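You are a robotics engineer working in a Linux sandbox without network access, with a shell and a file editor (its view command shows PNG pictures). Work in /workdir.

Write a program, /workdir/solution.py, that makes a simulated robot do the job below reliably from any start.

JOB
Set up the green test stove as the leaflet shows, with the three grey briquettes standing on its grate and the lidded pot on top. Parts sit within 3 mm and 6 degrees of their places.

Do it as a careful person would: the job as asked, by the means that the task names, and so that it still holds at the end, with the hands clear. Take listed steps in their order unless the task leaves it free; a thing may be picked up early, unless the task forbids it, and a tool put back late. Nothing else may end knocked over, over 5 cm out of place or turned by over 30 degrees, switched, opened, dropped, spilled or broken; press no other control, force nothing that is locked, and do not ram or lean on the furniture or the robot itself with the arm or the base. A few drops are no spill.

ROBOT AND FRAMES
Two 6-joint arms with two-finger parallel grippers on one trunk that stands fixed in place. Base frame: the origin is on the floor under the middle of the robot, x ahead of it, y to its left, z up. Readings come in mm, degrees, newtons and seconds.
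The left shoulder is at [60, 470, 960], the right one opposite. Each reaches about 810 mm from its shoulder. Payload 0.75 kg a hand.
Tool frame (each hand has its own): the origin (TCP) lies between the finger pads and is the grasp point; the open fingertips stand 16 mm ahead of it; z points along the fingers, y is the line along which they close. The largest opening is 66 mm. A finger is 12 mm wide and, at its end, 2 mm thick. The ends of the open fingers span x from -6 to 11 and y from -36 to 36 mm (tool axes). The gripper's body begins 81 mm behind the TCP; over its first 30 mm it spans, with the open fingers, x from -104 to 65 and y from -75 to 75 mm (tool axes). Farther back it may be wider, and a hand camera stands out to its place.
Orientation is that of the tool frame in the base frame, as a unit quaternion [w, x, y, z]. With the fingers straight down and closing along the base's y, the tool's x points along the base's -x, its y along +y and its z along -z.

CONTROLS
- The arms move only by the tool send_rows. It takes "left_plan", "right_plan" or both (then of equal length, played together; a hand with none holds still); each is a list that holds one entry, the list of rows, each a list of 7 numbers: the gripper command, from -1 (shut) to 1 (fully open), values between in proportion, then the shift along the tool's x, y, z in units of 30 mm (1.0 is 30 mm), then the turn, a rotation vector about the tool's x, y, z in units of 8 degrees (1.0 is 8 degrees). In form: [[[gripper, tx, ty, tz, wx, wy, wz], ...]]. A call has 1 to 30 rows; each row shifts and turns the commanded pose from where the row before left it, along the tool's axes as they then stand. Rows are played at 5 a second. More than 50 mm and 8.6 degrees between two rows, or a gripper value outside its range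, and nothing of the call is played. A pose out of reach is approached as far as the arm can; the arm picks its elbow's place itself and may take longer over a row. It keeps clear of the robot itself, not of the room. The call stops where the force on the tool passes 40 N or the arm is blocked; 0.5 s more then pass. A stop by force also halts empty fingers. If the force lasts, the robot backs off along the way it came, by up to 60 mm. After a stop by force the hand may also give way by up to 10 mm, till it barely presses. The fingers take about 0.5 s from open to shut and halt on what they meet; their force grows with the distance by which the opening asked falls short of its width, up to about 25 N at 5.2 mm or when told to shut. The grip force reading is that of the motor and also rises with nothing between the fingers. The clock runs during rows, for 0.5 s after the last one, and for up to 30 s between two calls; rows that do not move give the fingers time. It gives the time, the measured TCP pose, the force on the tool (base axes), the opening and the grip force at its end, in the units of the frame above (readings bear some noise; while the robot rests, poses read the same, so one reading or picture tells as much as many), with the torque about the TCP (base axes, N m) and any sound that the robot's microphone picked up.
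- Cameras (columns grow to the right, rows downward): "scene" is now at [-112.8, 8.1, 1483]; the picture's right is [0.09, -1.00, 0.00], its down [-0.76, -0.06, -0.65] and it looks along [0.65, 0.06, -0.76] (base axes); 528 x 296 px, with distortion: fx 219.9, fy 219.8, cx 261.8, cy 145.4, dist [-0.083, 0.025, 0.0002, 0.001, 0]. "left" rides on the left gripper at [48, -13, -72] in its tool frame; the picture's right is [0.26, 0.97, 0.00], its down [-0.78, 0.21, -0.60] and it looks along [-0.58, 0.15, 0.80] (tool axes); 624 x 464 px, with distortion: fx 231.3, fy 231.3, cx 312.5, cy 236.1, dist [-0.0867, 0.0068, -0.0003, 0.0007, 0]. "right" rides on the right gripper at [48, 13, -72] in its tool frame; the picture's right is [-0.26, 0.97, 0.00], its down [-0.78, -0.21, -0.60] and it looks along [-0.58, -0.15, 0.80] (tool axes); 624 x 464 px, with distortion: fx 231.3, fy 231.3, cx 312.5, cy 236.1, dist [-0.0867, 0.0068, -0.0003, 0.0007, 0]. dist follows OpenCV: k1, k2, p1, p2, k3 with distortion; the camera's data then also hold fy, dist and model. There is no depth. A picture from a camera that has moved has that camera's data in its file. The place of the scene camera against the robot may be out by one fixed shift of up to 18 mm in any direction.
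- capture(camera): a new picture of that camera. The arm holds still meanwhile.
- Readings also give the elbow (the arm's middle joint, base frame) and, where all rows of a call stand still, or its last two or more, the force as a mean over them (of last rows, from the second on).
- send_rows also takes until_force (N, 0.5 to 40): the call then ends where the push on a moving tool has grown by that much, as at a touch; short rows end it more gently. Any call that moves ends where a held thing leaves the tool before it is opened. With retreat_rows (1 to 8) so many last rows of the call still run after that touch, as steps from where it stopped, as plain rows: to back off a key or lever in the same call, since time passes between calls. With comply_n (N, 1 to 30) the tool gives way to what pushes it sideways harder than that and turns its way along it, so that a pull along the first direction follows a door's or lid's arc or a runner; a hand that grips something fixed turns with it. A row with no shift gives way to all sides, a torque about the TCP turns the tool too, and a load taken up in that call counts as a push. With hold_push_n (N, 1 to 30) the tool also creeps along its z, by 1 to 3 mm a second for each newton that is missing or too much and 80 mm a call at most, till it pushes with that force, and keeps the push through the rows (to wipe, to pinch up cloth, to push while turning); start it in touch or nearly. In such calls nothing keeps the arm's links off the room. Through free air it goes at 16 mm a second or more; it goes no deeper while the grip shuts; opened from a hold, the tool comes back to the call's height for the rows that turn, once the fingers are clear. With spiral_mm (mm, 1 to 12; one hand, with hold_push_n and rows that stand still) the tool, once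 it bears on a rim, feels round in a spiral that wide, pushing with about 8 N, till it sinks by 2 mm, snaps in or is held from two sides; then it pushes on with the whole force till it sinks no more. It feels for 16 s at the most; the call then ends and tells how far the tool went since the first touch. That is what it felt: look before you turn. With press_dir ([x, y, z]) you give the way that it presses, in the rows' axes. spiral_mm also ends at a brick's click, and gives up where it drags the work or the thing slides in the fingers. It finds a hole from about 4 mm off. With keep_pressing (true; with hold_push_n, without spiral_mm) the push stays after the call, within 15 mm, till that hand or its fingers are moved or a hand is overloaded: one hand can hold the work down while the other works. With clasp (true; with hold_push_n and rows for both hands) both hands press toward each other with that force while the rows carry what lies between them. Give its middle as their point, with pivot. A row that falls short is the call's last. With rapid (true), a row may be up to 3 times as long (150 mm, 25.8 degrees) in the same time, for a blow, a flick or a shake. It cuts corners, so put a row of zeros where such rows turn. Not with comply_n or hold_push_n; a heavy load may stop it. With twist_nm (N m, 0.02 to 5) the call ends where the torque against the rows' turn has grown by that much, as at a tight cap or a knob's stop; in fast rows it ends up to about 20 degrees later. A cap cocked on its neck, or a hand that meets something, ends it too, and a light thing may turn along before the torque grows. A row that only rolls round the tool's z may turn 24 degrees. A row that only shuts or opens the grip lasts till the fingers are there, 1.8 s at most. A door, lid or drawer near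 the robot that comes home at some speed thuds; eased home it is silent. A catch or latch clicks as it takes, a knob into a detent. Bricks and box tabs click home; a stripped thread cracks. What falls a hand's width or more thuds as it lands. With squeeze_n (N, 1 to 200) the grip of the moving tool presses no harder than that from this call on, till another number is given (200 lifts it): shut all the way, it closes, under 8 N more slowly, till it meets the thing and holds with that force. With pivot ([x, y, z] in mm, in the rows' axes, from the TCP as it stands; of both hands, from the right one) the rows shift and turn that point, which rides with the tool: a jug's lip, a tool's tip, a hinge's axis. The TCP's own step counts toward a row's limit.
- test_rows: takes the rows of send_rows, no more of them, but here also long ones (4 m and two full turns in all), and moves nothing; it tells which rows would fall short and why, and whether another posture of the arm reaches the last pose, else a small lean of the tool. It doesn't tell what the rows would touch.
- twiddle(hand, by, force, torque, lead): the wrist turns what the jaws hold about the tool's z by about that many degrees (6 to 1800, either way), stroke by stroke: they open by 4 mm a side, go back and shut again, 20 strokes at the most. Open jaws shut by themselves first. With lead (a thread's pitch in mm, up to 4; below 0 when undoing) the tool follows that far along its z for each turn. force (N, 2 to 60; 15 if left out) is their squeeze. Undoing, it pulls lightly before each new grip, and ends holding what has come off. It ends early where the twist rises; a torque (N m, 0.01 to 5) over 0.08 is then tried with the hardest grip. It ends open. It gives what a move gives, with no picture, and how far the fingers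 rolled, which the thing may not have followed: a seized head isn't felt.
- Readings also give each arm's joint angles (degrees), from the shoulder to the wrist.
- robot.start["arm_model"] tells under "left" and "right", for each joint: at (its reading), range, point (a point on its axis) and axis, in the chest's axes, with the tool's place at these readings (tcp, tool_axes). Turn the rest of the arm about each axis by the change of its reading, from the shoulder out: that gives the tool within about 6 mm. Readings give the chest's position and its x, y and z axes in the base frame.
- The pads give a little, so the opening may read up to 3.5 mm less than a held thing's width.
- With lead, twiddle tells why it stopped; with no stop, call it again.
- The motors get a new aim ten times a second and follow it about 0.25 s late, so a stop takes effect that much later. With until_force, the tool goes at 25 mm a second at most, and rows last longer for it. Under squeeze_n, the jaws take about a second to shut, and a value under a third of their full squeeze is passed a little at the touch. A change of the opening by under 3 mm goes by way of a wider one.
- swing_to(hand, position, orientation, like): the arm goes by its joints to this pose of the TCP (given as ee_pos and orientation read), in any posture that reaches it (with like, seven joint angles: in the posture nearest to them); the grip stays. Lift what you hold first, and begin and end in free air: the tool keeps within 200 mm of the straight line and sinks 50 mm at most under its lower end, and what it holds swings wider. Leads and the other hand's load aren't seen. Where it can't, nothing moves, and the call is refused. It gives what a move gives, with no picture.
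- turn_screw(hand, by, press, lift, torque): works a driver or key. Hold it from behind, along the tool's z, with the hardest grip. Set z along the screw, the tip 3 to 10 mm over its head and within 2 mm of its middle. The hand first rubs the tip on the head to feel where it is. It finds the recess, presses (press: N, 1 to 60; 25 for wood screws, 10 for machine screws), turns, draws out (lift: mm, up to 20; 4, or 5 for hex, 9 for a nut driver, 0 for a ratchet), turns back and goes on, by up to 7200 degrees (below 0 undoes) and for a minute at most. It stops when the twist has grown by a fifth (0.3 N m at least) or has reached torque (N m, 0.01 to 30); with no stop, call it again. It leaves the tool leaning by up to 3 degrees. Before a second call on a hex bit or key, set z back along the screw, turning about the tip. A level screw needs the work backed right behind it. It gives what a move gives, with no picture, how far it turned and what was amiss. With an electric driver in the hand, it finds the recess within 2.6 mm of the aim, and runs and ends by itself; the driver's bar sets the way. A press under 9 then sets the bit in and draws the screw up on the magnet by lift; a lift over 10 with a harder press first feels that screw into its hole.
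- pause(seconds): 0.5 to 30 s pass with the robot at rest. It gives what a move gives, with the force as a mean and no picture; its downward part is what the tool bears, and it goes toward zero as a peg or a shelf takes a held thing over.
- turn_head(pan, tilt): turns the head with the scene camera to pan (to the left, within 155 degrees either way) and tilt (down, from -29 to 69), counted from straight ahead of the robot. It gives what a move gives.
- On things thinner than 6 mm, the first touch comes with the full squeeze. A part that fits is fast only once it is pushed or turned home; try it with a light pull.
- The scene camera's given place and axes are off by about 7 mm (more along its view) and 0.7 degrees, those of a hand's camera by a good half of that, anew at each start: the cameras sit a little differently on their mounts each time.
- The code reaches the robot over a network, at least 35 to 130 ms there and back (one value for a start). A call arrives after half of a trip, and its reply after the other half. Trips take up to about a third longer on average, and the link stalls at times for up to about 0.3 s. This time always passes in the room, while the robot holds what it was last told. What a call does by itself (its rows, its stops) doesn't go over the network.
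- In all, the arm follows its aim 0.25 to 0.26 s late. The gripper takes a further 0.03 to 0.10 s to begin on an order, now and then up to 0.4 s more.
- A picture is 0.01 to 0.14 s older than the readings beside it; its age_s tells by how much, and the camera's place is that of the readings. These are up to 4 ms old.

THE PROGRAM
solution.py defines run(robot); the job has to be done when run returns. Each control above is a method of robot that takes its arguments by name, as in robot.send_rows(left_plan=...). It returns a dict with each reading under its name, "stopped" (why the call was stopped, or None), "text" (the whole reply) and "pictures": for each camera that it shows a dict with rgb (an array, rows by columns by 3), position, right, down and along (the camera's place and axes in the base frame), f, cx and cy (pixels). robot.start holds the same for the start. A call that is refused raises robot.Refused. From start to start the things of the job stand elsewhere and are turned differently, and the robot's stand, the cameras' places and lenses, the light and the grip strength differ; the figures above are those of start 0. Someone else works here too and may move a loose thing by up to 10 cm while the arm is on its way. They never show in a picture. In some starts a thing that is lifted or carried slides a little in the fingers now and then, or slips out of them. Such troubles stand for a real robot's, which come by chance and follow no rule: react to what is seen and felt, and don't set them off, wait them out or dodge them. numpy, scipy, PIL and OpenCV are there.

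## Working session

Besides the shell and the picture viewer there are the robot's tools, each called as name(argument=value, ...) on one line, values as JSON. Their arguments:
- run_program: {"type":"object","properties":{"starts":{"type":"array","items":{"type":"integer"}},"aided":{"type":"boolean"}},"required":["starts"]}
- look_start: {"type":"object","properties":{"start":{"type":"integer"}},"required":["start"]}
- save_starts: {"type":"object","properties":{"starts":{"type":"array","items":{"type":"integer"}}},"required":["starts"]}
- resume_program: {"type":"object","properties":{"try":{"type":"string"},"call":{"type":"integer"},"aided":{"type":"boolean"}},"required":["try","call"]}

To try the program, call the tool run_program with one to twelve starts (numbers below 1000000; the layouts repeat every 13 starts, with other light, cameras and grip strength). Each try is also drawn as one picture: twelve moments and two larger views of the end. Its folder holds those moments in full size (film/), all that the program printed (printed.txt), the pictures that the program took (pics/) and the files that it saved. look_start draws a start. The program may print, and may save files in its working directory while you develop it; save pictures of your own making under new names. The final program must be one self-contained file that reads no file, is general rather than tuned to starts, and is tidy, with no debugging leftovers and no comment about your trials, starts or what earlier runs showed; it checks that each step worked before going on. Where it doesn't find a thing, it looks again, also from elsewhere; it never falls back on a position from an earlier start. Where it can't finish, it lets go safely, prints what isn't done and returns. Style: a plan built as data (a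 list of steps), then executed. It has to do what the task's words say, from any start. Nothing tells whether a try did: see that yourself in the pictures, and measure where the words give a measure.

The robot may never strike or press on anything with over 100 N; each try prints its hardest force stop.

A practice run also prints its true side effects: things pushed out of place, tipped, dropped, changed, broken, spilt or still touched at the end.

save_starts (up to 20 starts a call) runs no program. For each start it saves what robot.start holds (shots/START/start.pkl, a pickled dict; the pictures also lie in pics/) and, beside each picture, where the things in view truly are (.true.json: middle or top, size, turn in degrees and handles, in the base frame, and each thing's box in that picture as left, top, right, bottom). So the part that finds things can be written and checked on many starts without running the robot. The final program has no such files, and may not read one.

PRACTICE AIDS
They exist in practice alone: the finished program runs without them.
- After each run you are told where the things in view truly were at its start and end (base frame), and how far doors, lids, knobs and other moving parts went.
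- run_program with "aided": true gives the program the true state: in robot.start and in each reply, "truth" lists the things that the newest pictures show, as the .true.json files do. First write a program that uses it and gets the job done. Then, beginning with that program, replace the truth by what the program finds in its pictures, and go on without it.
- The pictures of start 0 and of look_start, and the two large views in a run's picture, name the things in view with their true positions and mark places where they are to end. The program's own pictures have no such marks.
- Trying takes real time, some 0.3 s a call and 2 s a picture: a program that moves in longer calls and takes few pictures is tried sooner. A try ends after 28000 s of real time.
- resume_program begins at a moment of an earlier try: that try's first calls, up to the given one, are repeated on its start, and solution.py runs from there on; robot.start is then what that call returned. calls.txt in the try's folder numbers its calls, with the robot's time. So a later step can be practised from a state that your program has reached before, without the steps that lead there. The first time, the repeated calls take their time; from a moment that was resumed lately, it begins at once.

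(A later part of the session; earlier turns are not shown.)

View /workdir/pics/m.png

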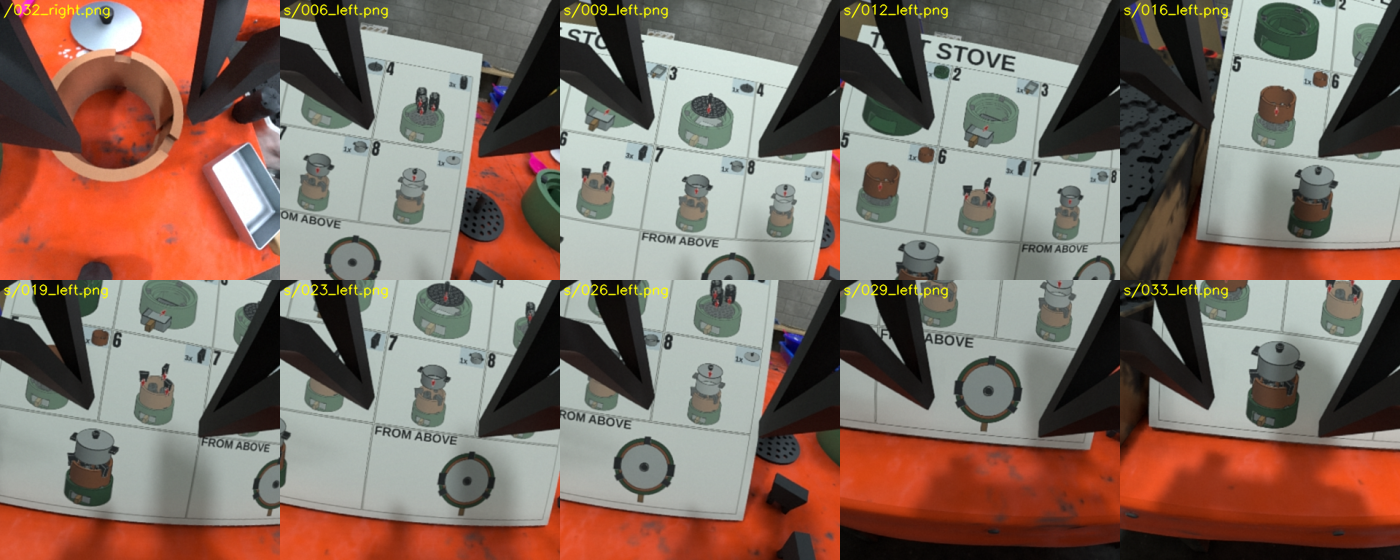

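```bash
cd /workdir; ls dev; wc -l dev/p*.py; cat dev/p1_geom.py dev/p2_parts.py
```

```text
base0.py
cam0.py
e1.py
e2.py
e3.py
e4.py
e5.py
e6.py
e7.py
f1.py
f2.py
g1.py
g2.py
g3.py
g4.py
g5.py
k1.py
k2.py
k3.py
k4.py
k5.py
kin.pkl
kin.py
kin_007_start0.pkl
kin_007_start1.pkl
kin_007_start3.pkl
layouts.pkl
models_dev.py
mont.py
old_p3.py
p1_geom.py
p2_parts.py
p3_vision.py
p4_kin.py
p5_arm.py
p6_world.py
s1.py
shape.py
t1.py
t2.py
t3.py
t4.py
vis.py
  165 dev/p1_geom.py
   73 dev/p2_parts.py
  253 dev/p3_vision.py
   50 dev/p4_kin.py
  150 dev/p5_arm.py
  192 dev/p6_world.py
  883 total
import math
from collections import namedtuple

import cv2
import numpy as np
from scipy.spatial.transform import Rotation

TABLE_Z = 750.0


# ---------------------------------------------------------------- rigid poses

def rot(axis, degrees):
    return Rotation.from_euler(axis, degrees, degrees=True).as_matrix()


def pose(p=(0, 0, 0), R=None):
    T = np.eye(4)
    T[:3, 3] = p
    if R is not None:
        T[:3, :3] = R
    return T


def flat(x, y, z, yaw=0.0):
    return pose((x, y, z), rot("z", yaw))


def inv(T):
    return pose(-T[:3, :3].T @ T[:3, 3], T[:3, :3].T)


def apply(T, points):
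    """Points carried by a pose, or by each pose of a stack."""
    turned = np.asarray(points, float) @ np.swapaxes(T[..., :3, :3], -1, -2)
    return turned + (T[:3, 3] if T.ndim == 2 else T[..., None, :3, 3])


def shifted(T, d):
    return pose(d) @ T


def nudged(T, twist):
    """T moved by a twist (mm, degrees) or a stack of them, in the outer axes and about its own origin."""
    twist = np.asarray(twist, float)
    moved = np.tile(T, twist.shape[:-1] + (1, 1))
    moved[..., :3, :3] = Rotation.from_rotvec(twist[..., 3:], degrees=True).as_matrix() @ T[:3, :3]
    moved[..., :3, 3] += twist[..., :3]
    return moved


def gap(A, B):
    """The twist that takes A to B."""
    turn = Rotation.from_matrix(B[:3, :3] @ A[:3, :3].T).as_rotvec(degrees=True)
    return np.r_[B[:3, 3] - A[:3, 3], turn]


def yaw_of(T):
    return math.degrees(math.atan2(T[1, 0] - T[0, 1], T[0, 0] + T[1, 1]))


def tilt_of(T):
    return math.degrees(math.acos(min(1.0, T[2, 2])))


def wrap(angle, period=360.0):
    return (angle + period / 2) % period - period / 2


def norm(v):
    return float(np.linalg.norm(v))


def unit(v):
    return v / np.maximum(np.linalg.norm(v, axis=-1, keepdims=True), 1e-9)


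# ---------------------------------------------------------------- meshes

def sweep(rings, colours, closed):
    """Quads (corners, colour) that join a row of equal polygons."""
    rings = np.asarray(rings, float)
    n, m = rings.shape[:2]
    colours = np.broadcast_to(np.asarray(colours, float), (m, 3))
    quads = [([rings[i, j], rings[(i + 1) % n, j], rings[(i + 1) % n, (j + 1) % m], rings[i, (j + 1) % m]], colours[j])
             for i in range(n if closed else n - 1) for j in range(m)]
    if not closed:
        for cap in (rings[0], rings[-1, ::-1]):
            quads += [([cap[0], cap[j], cap[j + 1], cap[min(j + 2, m - 1)]], colours[0]) for j in range(1, m - 1, 2)]
    return quads


def lathe(profile, colours, arc=None, step=7.5):
    """A profile of (radius, height), anticlockwise, turned about z: fully or through an arc."""
    angles = np.arange(0, 360, step) if arc is None else np.linspace(*arc, int(np.ceil((arc[1] - arc[0]) / step)) + 1)
    rings = [[(r * math.cos(a), r * math.sin(a), z) for r, z in profile] for a in np.radians(angles)]
    return sweep(rings, colours, arc is None)


def prism(profile, y0, y1, colours, T=np.eye(4)):
    """A convex profile of (x, z), anticlockwise, drawn out from y0 to y1."""
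    return sweep([apply(T, [(x, y, z) for x, z in profile]) for y in (y0, y1)], colours, False)


def block(x0, x1, y0, y1, z0, z1, colours, T=np.eye(4)):
    return prism([(x0, z0), (x1, z0), (x1, z1), (x0, z1)], y0, y1, colours, T)


class Mesh:
    """Coloured quads, with the edges that two of them share."""

    def __init__(self, *solids):
        quads, edges = [], []
        for solid in solids:
            sides = {}
            for corners, colour in solid:
                c = np.array(corners)
                if norm(np.cross(c[2] - c[0], c[3] - c[1])) < 1e-6:
                    continue
                for k in range(4):
                    ends = frozenset(tuple(np.round(c[i], 3)) for i in (k, (k + 1) % 4))
                    if len(ends) == 2:
                        sides.setdefault(ends, []).append((len(quads), k))
                quads.append((c, colour))
            edges += [(*s[0], s[1][0]) for s in sides.values() if len(s) == 2]
        self.quads = np.array([q for q, _ in quads])
        self.colours = np.array([c for _, c in quads])
        self.normals = unit(np.cross(self.quads[:, 2] - self.quads[:, 0], self.quads[:, 3] - self.quads[:, 1]))
        self.face, self.corner, self.other = np.array(edges).T
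        self.ends = np.stack([self.quads[self.face, self.corner], self.quads[self.face, (self.corner + 1) % 4]], 1)
        self.crease = (self.normals[self.face] * self.normals[self.other]).sum(1) < 0.8

    def outline(self, eye, spacing):
        """Points on the creases and contours that face an eye, with their directions."""
        sight = eye - self.ends.mean(1)
        a, b = ((self.normals[f] * sight).sum(1) > 0 for f in (self.face, self.other))
        shown = np.flatnonzero((a != b) | (self.crease & a))
        run = self.ends[shown, 1] - self.ends[shown, 0]
        reached = np.r_[0, np.cumsum(np.linalg.norm(run, axis=1))]
        marks = np.arange(spacing / 2, reached[-1], spacing)
        k = np.searchsorted(reached, marks) - 1
        part = (marks - reached[k]) / (reached[k + 1] - reached[k])
        return self.ends[shown[k], 0] + run[k] * part[:, None], unit(run[k])


def cast(quads, rays):
    """For rays (x, y, 1) from the origin: the nearest quad that each meets (or -1), and its depth."""
    index = np.flatnonzero(quads[:, :, 2].min(1) > 5)
    corners = quads[index, :, :2] / quads[index, :, 2:]
    low, high = corners.min(1), corners.max(1)
    near = (high >= rays.min(0)).all(1) & (low <= rays.max(0)).all(1)
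    index, corners, low, high = index[near], corners[near], low[near], high[near]
    r, q = np.nonzero((rays[:, :1] >= low[:, 0]) & (rays[:, :1] <= high[:, 0])
                      & (rays[:, 1:] >= low[:, 1]) & (rays[:, 1:] <= high[:, 1]))
    a = corners[q] - rays[r, None]
    b = np.roll(a, -1, 1)
    side = a[..., 0] * b[..., 1] - a[..., 1] * b[..., 0]
    within = (side >= -1e-12).all(1) | (side <= 1e-12).all(1)
    r, q = r[within], index[q[within]]
    n = np.cross(quads[q, 2] - quads[q, 0], quads[q, 3] - quads[q, 1])
    z = (n * quads[q, 0]).sum(1) / ((n[:, :2] * rays[r]).sum(1) + n[:, 2] + 1e-12)
    order = np.argsort(-z)
    face, depth = np.full(len(rays), -1), np.full(len(rays), np.inf)
    face[r[order]], depth[r[order]] = q[order], z[order]
    return face, depth


# ---------------------------------------------------------------- the parts (origin: middle of the underside)

TABLE, IRON, WOOD, PAPER = (235, 85, 40), (62, 68, 74), (220, 190, 145), (230, 240, 230)
THIRDS = (90, 210, 330)          # keys and notches; the stove's door lies at 270 degrees
SILL_Z, LEDGE_Z, SEAT_Z, RIM_Z = 5.0, 50.5, 62.5, 68.3
RING_MID, RING_H, NOTCH_Z = 60.4, 75.0, 65.0
GRATE_T, CROTCH_Z, REST_H, POT_H, LIP_Z, RIDGE_X = 6.0, 11.7, 40.0, 60.0, 8.0, 58.0


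def stove_mesh():
    green, shade, hollow = (72, 112, 84), (45, 80, 55), (52, 88, 62)
    body = lathe([(0, 0), (75, 0), (75, RIM_Z), (66.8, RIM_Z), (66.8, SEAT_Z), (53.4, SEAT_Z), (53.4, LEDGE_Z),
                  (46, LEDGE_Z), (46, SILL_Z), (0, SILL_Z)],
                 [green, (110, 125, 80), green, shade, green, shade, (60, 98, 72), hollow, np.divide(hollow, 2), green])
    keys = [prism([(-8, SEAT_Z), (8, SEAT_Z), (5.2, 71.2), (-5.2, 71.2)], 55, 67, IRON, flat(0, 0, 0, a - 90)) for a in THIRDS]
    door = lathe([(74, 0), (75.1, 0), (75.1, 40), (74, 40)], (55, 105, 80), (241.7, 298.3), 7)
    return Mesh(body, door, *keys)


def ring_mesh():
    colours = [(330, 185, 135), (330, 185, 135), (235, 165, 125), (290, 170, 120)]
    return Mesh(*[lathe([(55.6, low), (65.3, low), (65.3, high), (55.6, high)], colours, (a + first, a + last), 8.3)
                  for a in THIRDS for low, high, first, last in ((0, RING_H, 8.2, 111.8), (8, NOTCH_Z, -8.2, 8.2))])


def pot_mesh():
    wall = lathe([(0, 0), (57, 0), (57, POT_H), (55, POT_H), (55, 3), (0, 3)],
                 [(300, 130, 100), (330, 150, 120), (150, 160, 170), (190, 200, 215), (185, 205, 215), (185, 205, 215)])
    return Mesh(wall, *[block(56, 76.5, -15, 15, 41, 48.5, (50, 54, 58), flat(0, 0, 0, a)) for a in (0, 180)])


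def pan_mesh():
    steel = (205, 230, 240)
    corners = ((1, -38, -1), (1, 69.5, 1), (-1, 69.5, 1), (-1, -38, -1))
    wall = [[(sx * (34 - d), y - sy * d, z) for d, z in ((0, 0), (0, 28.3), (2, 28.3), (2, 0))] for sx, y, sy in corners]
    return Mesh(sweep(wall, [(270, 170, 160), (215, 235, 245), (230, 260, 280), steel], True),
                block(-32, 32, -36, 67.5, 0, 2, steel), block(-6.3, 6.3, -70, -38, 8, 26, WOOD))


MESH = {
    "stove": stove_mesh(),
    "ring": ring_mesh(),
    "pot": pot_mesh(),
    "pan": pan_mesh(),
    "grate": Mesh(lathe([(0, 0), (52, 0), (52, GRATE_T), (0, GRATE_T)], IRON),
                  lathe([(0, GRATE_T), (6.2, GRATE_T), (6.2, 47.3), (0, 47.3)], IRON, step=22.5)),
    "briquette": Mesh(lathe([(0, 0), (17.7, 0), (17.7, 63.5), (0, 65.5)], (75, 80, 88), step=15)),
    "rest": Mesh(prism([(-12.7, CROTCH_Z), (12.7, CROTCH_Z), (19.2, REST_H), (-19.2, REST_H)], -7.9, 7.9, IRON),
                 block(-13, -7, -7.9, 7.9, 0, CROTCH_Z, IRON), block(7, 13, -7.9, 7.9, 0, CROTCH_Z, IRON)),
    "lid": Mesh(lathe([(0, 0), (53, 0), (53, LIP_Z), (59, LIP_Z), (59, 9), (0, 16.5)], (190, 210, 230)),
                lathe([(0, 15.5), (8.2, 15.5), (12.1, 34), (9.1, 37), (0, 37)], (55, 60, 66), step=22.5)),
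    "leaflet": Mesh(prism([(-96.5, 0), (-93, 0), (RIDGE_X + 3.5, 265), (RIDGE_X, 265)], -210, 210, PAPER),
                    block(-93, 96.5, -210, 210, 0, 3, PAPER)),
}

# A finger's cross-sections, in tool axes: z, x from, x to, inner y, outer y.
FINGER = [(16, -1, 8.8, 0, 1.9), (-39, -21.2, 19.7, 5.6, 26.4), (-49.4, -21.7, 29.3, 6.3, 25),
          (-56, -23.6, 23.5, 6.8, 28), (-58, -16.5, 20, 7, 28), (-81, -16.5, 20, 7.5, 28)]


def finger_solids(opening, sections=FINGER):
    return [sweep([[(x, side * (opening / 2 + y), z) for x, y in ((a, i), (b, i), (b, o), (a, o))][::side]
                   for z, a, b, i, o in sections], (45, 42, 44), False) for side in (1, -1)]


def finger_mesh(opening, sections):
    return Mesh(*finger_solids(opening, sections))


def hand_mesh(opening):
    return Mesh(*finger_solids(opening), block(-60, 15, -75, 75, -110, -80, IRON))
```

```bash
cd /workdir; cat dev/p3_vision.py dev/p4_kin.py
```

```text
# ---------------------------------------------------------------- fitting meshes to pictures

class Body:
    """A thing with a mesh and a believed pose."""

    def __init__(self, kind, T, mesh=None):
        self.kind, self.T, self.mesh = kind, T, mesh or MESH[kind]
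        self.held = False
        self.match, self.seen = 0.0, 0          # in the latest fit: the share of edge points that matched, and their number

    def correct(self, step):
        self.T = nudged(self.T, step)


class Edges:
    """Points on a body's visible edges, with the change of colour expected across each."""

    def __init__(self, body, spacing, points, runs, change=None, outer=None):
        self.body, self.spacing, self.points, self.runs, self.change, self.outer = body, spacing, points, runs, change, outer

    def only(self, keep):
        return Edges(self.body, self.spacing, self.points[keep], self.runs[keep], self.change[keep], self.outer[keep])

    def response(self, slope):
        """How well changes of colour suit the points. On the outline any change counts a little."""
        size = np.linalg.norm(slope, axis=-1) + 1e-6
        along = np.maximum((slope * self.change).sum(-1), 0)
        return np.maximum(along * along / size, 0.3 * size * self.outer)


class View:
    """One picture with its camera."""

    def __init__(self, picture):
        self.rgb = np.asarray(picture["rgb"], np.float32)
        self.f = np.array([picture["f"], picture.get("fy", picture["f"])])
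        self.centre = np.array([picture["cx"], picture["cy"]])
        self.dist = np.array(picture.get("dist", np.zeros(5)), float)
        axes = np.array([picture["right"], picture["down"], picture["along"]], float).T
        self.T = pose(picture["position"], Rotation.from_matrix(axes).as_matrix())
        self.blurs = {}
        self.free = np.zeros(self.rgb.shape[:2], np.float32)
        self.free[2:-2, 2:-2] = 1
        radii = np.arange(0, 2.6, 0.02)
        growth = np.diff(radii * (1 + radii ** 2 * np.polyval(self.dist[[4, 1, 0]], radii ** 2))) / 0.02
        self.widest = radii[np.argmax(np.r_[growth, 0] < 0.25)]     # beyond this the lens model folds back

    def blurred(self, sigma):
        if sigma not in self.blurs:
            self.blurs[sigma] = cv2.GaussianBlur(self.rgb, (0, 0), sigma)
        return self.blurs[sigma]

    def pixels(self, rays):
        k1, k2, p1, p2, k3 = self.dist
        x, y = rays[..., 0], rays[..., 1]
        r2 = np.minimum(x * x + y * y, self.widest ** 2)
        gain = 1 + r2 * (k1 + r2 * (k2 + r2 * k3))
        bent = np.stack([x * gain + 2 * p1 * x * y + p2 * (r2 + 2 * x * x),
                         y * gain + 2 * p2 * x * y + p1 * (r2 + 2 * y * y)], -1)
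        return bent * self.f + self.centre

    def rays(self, points):
        local = apply(inv(self.T), points)
        return local[..., :2] / np.maximum(local[..., 2:], 5.0)

    def sample(self, image, rays):
        uv = self.pixels(rays).astype(np.float32)
        return cv2.remap(image, uv[..., 0], uv[..., 1], cv2.INTER_LINEAR)

    def shows(self, rays):
        return (self.sample(self.free, rays) > 0.99) & (np.linalg.norm(rays, axis=-1) < self.widest)

    def silhouette(self, mesh, T, margin):
        mask = np.zeros(self.free.shape, np.uint8)
        borders = np.linspace(mesh.quads, np.roll(mesh.quads, -1, 1), 5).transpose(1, 2, 0, 3).reshape(-1, 20, 3)
        for border in self.pixels(self.rays(apply(T, borders))):
            cv2.fillPoly(mask, [np.round(border).astype(np.int32)], 1)
        return cv2.dilate(mask, np.ones((2 * margin + 1,) * 2)) > 0

    def colours(self):
        """For each family of colours, where the picture has it."""
        red, green, blue = np.moveaxis(self.blurred(0.7) + 8, 2, 0)
        warmth, blueness = np.log(red / green), np.log(blue / green)
        table = (warmth > 0.8) & (blueness < 0.2)
        light = np.maximum(red, green) / (np.median(red[table]) if table.any() else 200)
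        leafy = (warmth < -0.18) & (blueness < -0.05)
        return {"table": table, "green": leafy, "dark": (warmth < 0.6) & (light < 0.62) & (blueness < 0.45) & ~leafy,
                "pale": (np.abs(warmth) < 0.3) & (np.abs(blueness) < 0.3) & (light > 0.55) & ~leafy,
                "clay": (warmth > 0.25) & (warmth < 0.8) & (blueness < -0.1) & (light > 0.4)}

    def across(self, points, ahead):
        """The rays to edge points and the unit normals of the edges in the picture."""
        rays = self.rays(points)
        return rays, unit(self.rays(ahead) - rays)[..., ::-1] * (1, -1)

    def edges(self, bodies, others=(), count=520, anywhere=False):
        """The visible edges of some bodies, given the others that may hide them or lie behind."""
        everything = list(dict.fromkeys([*bodies, *others]))
        quads = np.concatenate([apply(inv(self.T) @ b.T, b.mesh.quads) for b in everything])
        paint = np.concatenate([b.mesh.colours * (0.5 + 0.5 * np.maximum(b.mesh.normals @ b.T[2, :3], -0.3))[:, None]
                                for b in everything] + [[TABLE]])
        found = []
        for body in bodies:
            eye = apply(inv(body.T), self.T[:3, 3])
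            spacing = 2.0 * norm(eye) / self.f[0]
            points, runs = body.mesh.outline(eye, spacing)
            if len(points) > count:
                spacing *= len(points) / count
                points, runs = body.mesh.outline(eye, spacing)
            rays, normals = self.across(apply(body.T, points), apply(body.T, points + 0.2 * runs))
            keep = np.linalg.norm(rays, axis=1) < self.widest if anywhere else self.shows(rays[None])[0]
            edge = Edges(body, spacing, points[:0], runs[:0])
            if keep.any():
                side = 1.2 * normals[keep] / self.f[0]
                face, depth = cast(quads, np.concatenate([rays[keep], rays[keep] + side, rays[keep] - side]))
                face, depth = face.reshape(3, -1), depth.reshape(3, -1)
                change = paint[face[1]] - paint[face[2]]
                contrast = np.linalg.norm(change, axis=1) / (paint[face[1]] + paint[face[2]] + 40).mean(1)
                good = (depth[0] > apply(inv(self.T) @ body.T, points[keep])[:, 2] - 0.8) & (contrast > 0.12)
                keep[keep] = good
                edge = Edges(body, spacing, points[keep], runs[keep], unit(change[good]), (face[1:, good] < 0).any(0))
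            found.append(edge)
        return found

    def measure(self, edge, reach):
        """Looks up to reach pixels across each edge point: the rays found, the normals and the weights."""
        rays, normals = self.across(apply(edge.body.T, edge.points), apply(edge.body.T, edge.points + 0.2 * edge.runs))
        steps = np.arange(-reach - 1.5, reach + 1.6, 0.5)
        probes = rays[:, None] + normals[:, None] * (steps / self.f[0])[:, None]
        colours = self.sample(self.blurred(0.7), probes)
        response = edge.response((colours[:, 2:] - colours[:, :-2]).swapaxes(0, 1)).T
        strength = response / (colours[:, 1:-1].mean(2) + 40) * self.shows(probes)[:, 1:-1]
        middle = response[:, 1:-1]
        peak = (middle >= response[:, :-2]) & (middle > response[:, 2:]) & (strength[:, 1:-1] > 0.025)
        merit = peak * np.sqrt(np.clip(strength[:, 1:-1], 0, 0.3)) * np.exp(-0.5 * (steps[2:-2] / (0.8 * reach)) ** 2)
        k, rows = merit.argmax(1) + 1, np.arange(len(rays))
        before, at, after = (response[rows, k + i] for i in (-1, 0, 1))
        offset = steps[k + 1] + 0.25 * (before - after) / np.minimum(before - 2 * at + after, -1e-6)
        weight = (merit.max(1) > 0) * np.clip(strength[rows, k] / 0.12, 0, 1)
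        return rays + normals * (np.where(weight > 0, offset, 0) / self.f[0])[:, None], normals, weight

    def residuals(self, edge, found, normals):
        """How far (pixels) edge points lie from what was found, and the derivatives by the body's and camera's twists."""
        world = apply(edge.body.T, edge.points)
        local = apply(inv(self.T), world)
        depth = np.maximum(local[:, 2:], 5.0)
        rays = local[:, :2] / depth
        slope = np.c_[normals, -(normals * rays).sum(1)] * self.f[0] / depth @ self.T[:3, :3].T
        J = np.c_[slope, np.radians(np.cross(world - edge.body.T[:3, 3], slope)),
                  -slope, -np.radians(np.cross(world - self.T[:3, 3], slope))]
        J[:, 6:] *= not edge.body.held
        return ((rays - found) * normals).sum(1) * self.f[0], J

    def leeway(self, edge, prior):
        """By how many pixels an edge may be off, given the covariance of the body's and the camera's twists."""
        J = self.residuals(edge, *self.measure(edge, 1)[:2])[1]
        return math.sqrt(np.mean((J @ prior * J).sum(1)))

    def fit(self, bodies, others, prior):
        """Moves the bodies and the camera till the edges lie on those in the picture. Held bodies ride with the camera.

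        prior is the covariance of their twists, the camera's last. Gives the covariance after the fit.
        """
        riders = [b for b in dict.fromkeys([*bodies, *others]) if b.held]
        columns = [np.r_[6 * i:6 * i + 6, len(prior) - 6:len(prior)] for i in range(len(bodies))]
        stiffness, moved = np.linalg.inv(prior), np.zeros(len(prior))
        edges = self.edges(bodies, others)
        widest = np.clip([2.5 * self.leeway(e, prior[np.ix_(c, c)]) if len(e.points) else 0 for e, c in zip(edges, columns)], 3, 20)
        for turn in range(3 + math.ceil(math.log(widest.max() / 2, 1.5))):
            if turn % 3 == 2:
                edges = self.edges(bodies, others)
            reaches = np.maximum(np.round(2 * widest / 1.5 ** max(turn - 1, 0)) / 2, 2)
            measured = [(e, c, r, self.measure(e, r)) for e, c, r in zip(edges, columns, reaches) if len(e.points)]
            for _ in range(3):
                H, g = stiffness.copy(), stiffness @ moved
                for edge, c, reach, (found, normals, weight) in measured:
                    error, J = self.residuals(edge, found, normals)
                    weight = 0.7 * weight / (1 + (error / (0.3 * reach)) ** 2) ** 2
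                    H[np.ix_(c, c)] += J.T @ (J * weight[:, None])
                    g[c] += J.T @ (weight * error)
                step = -np.linalg.solve(H, g)
                moved += step
                for body, c in zip(bodies, columns):
                    body.correct(step[c[:6]])
                before, self.T = self.T, nudged(self.T, step[-6:])
                for body in riders:
                    body.T = self.T @ inv(before) @ body.T
        for edge in self.edges(bodies, others):
            body = edge.body
            body.match, body.seen = 0.0, len(edge.points)
            if body.seen:
                found, normals, weight = self.measure(edge, 3)
                slack = max(1.0, 0.55 * self.f[0] / norm(body.T[:3, 3] - self.T[:3, 3]))
                body.match = float(np.mean((np.abs(self.residuals(edge, found, normals)[0]) < slack) & (weight > 0)))
        return np.linalg.inv(H)

    def scores(self, edge, poses, gauge):
        """How well a body's edges, blurred by gauge pixels, suit the picture at each of a stack of poses."""
        rays, normals = self.across(apply(poses, edge.points), apply(poses, edge.points + 0.2 * edge.runs))
        a, b = (self.sample(self.blurred(0.8 * gauge), rays + normals * side * gauge / self.f[0]) for side in (1, -1))
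        strength = np.minimum(edge.response(a - b) / ((a + b).mean(2) / 2 + 40), 0.5)
        shown = self.shows(rays)
        return (np.sqrt(strength) * shown).sum(1) / np.maximum(shown.sum(1), 0.5 * len(edge.points))

    def search(self, bodies, others, pivot, prior, gauges=(5, 3, 2, 1)):
        """The rigid motion of some bodies, drawn as a twist about a pivot, that best suits the picture."""
        edges = [e for e in self.edges(bodies, others, 110, True) if len(e.points) > 8]
        random = np.random.default_rng(0)
        best = np.zeros((1, 6))
        for turn, gauge in enumerate(gauges):
            count, scatter = (1000, 0.3 * 0.55 ** turn) if turn else (3000, 1.2)
            twists = np.r_[best, best[random.integers(len(best), size=count)]
                           + scatter * random.multivariate_normal(np.zeros(6), prior, count)]
            motions = nudged(pivot, twists) @ inv(pivot)
            total = np.zeros(len(twists))
            for edge in edges:
                total += len(edge.points) * self.scores(edge, motions @ edge.body.T, gauge)
            best = twists[np.argsort(-total)[:60 // (turn + 1)]]
        return nudged(pivot, best[0]) @ inv(pivot)

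    def scan(self, body, others, radius, yaws):
        """The best of the places and turns round a body's pose, with its score."""
        home = body.T
        pixel = norm(home[:3, 3] - self.T[:3, 3]) / self.f[0]
        stride = max(1.3 * pixel, radius / 8)
        span = np.arange(-math.ceil(radius / stride), math.ceil(radius / stride) + 1) * stride
        shifts = np.array([(x, y, 0, 0, 0, 0) for x in span for y in span if math.hypot(x, y) <= radius + stride / 2])
        best = (-1.0, home)
        for yaw in yaws:
            body.T = nudged(home, (0, 0, 0, 0, 0, yaw))
            edge = self.edges([body], others, 180, True)[0]
            if len(edge.points) > 8:
                poses = nudged(body.T, shifts)
                scores = self.scores(edge, poses, max(1, round(0.6 * stride / pixel)))
                best = max(best, (scores.max(), poses[scores.argmax()]), key=lambda entry: entry[0])
        body.T = home
        return best

    def best_turn(self, body, others, yaws):
        """The turn of a nearly round body at which its keys, notches or handles best suit the picture."""
        home, evidence = body.T, []
        for yaw in yaws:
            body.T = nudged(home, (0, 0, 0, 0, 0, yaw))
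            edge = self.edges([body], others, 900)[0]
            telling = np.abs((edge.runs[:, :2] * unit(edge.points[:, 1::-1] * (1, -1))).sum(1)) < 0.8
            evidence.append(0.0)
            if telling.sum() > 3:
                score = self.scores(edge.only(telling), body.T[None], 1)[0]
                evidence[-1] = (score - 0.17) * telling.sum() * edge.spacing
        body.T = home
        return nudged(home, (0, 0, 0, 0, 0, yaws[int(np.argmax(evidence))]))


# ---------------------------------------------------------------- the arm's geometry

UPPER, CRANK, FORE, WRIST = 300.0, 59.5, 300.0, 199.7
SHOULDER = {"left": np.array([60.0, 470.0, 960.0]), "right": np.array([60.0, -470.0, 960.0])}
JOINT_SIGN = {"left": np.array([-1, 1, 1, -1, 1, -1]), "right": np.ones(6)}
JOINT_LOW = np.array([-170, -95, 26, -150, 14, -170])
JOINT_HIGH = np.array([170, 67, 165, 150, 120, 170])


def turns(axis, degrees):
    """Rotation matrices about y or z for an array of angles."""
    c, s = np.cos(np.radians(degrees)), np.sin(np.radians(degrees))
    o, i = np.zeros_like(c), np.ones_like(c)
    rows = [[c, -s, o], [s, c, o], [o, o, i]] if axis == "z" else [[c, o, s], [o, i, o], [-s, o, c]]
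    return np.moveaxis(np.array(rows), (0, 1), (-2, -1))


def links(side, q):
    """The frames after each joint, the last of them at the TCP."""
    T, frames = pose(SHOULDER[side]), []
    for axis, angle, offset in zip("zyyzyz", q, [(0, 0, 0), (0, 0, 0), (CRANK, 0, UPPER), (0, 0, FORE), (0, 0, 0), (0, 0, WRIST)]):
        T = T @ pose(offset, turns(axis, angle))
        frames.append(T)
    return frames


def joints(side, T):
    """The joint angles (elbow up) for a pose or a stack of poses; NaN where it is out of reach."""
    R = T[..., :3, :3]
    w = T[..., :3, 3] - WRIST * R[..., :, 2] - SHOULDER[side]
    out, upper, crank = np.hypot(w[..., 0], w[..., 1]), math.hypot(UPPER, CRANK), math.atan2(CRANK, UPPER)
    cos = (out ** 2 + w[..., 2] ** 2 - upper ** 2 - FORE ** 2) / (2 * upper * FORE)
    bend = np.arccos(np.where(np.abs(cos) <= 1, cos, np.nan))
    lean = np.arctan2(out, w[..., 2]) - np.arctan2(FORE * np.sin(bend), upper + FORE * np.cos(bend))
    q1, q2, q3 = np.degrees([np.arctan2(w[..., 1], w[..., 0]), lean - crank, bend + crank])
    W = np.swapaxes(turns("z", q1) @ turns("y", q2 + q3), -1, -2) @ R
    wrist = np.degrees([np.arctan2(W[..., 1, 2], W[..., 0, 2]), np.arccos(np.clip(W[..., 2, 2], -1, 1)),
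                        np.arctan2(W[..., 2, 1], -W[..., 2, 0])])
    return np.stack([q1, q2, q3, *wrist], -1)


def reachable(q):
    return ((q > JOINT_LOW) & (q < JOINT_HIGH)).all(-1)


def pointing(heading, pitch=0.0):
    """Fingers down, then leant by pitch so that they point toward the heading; they close across it."""
    return rot("z", heading) @ rot("y", -pitch) @ np.diag([-1.0, 1.0, -1.0])
```

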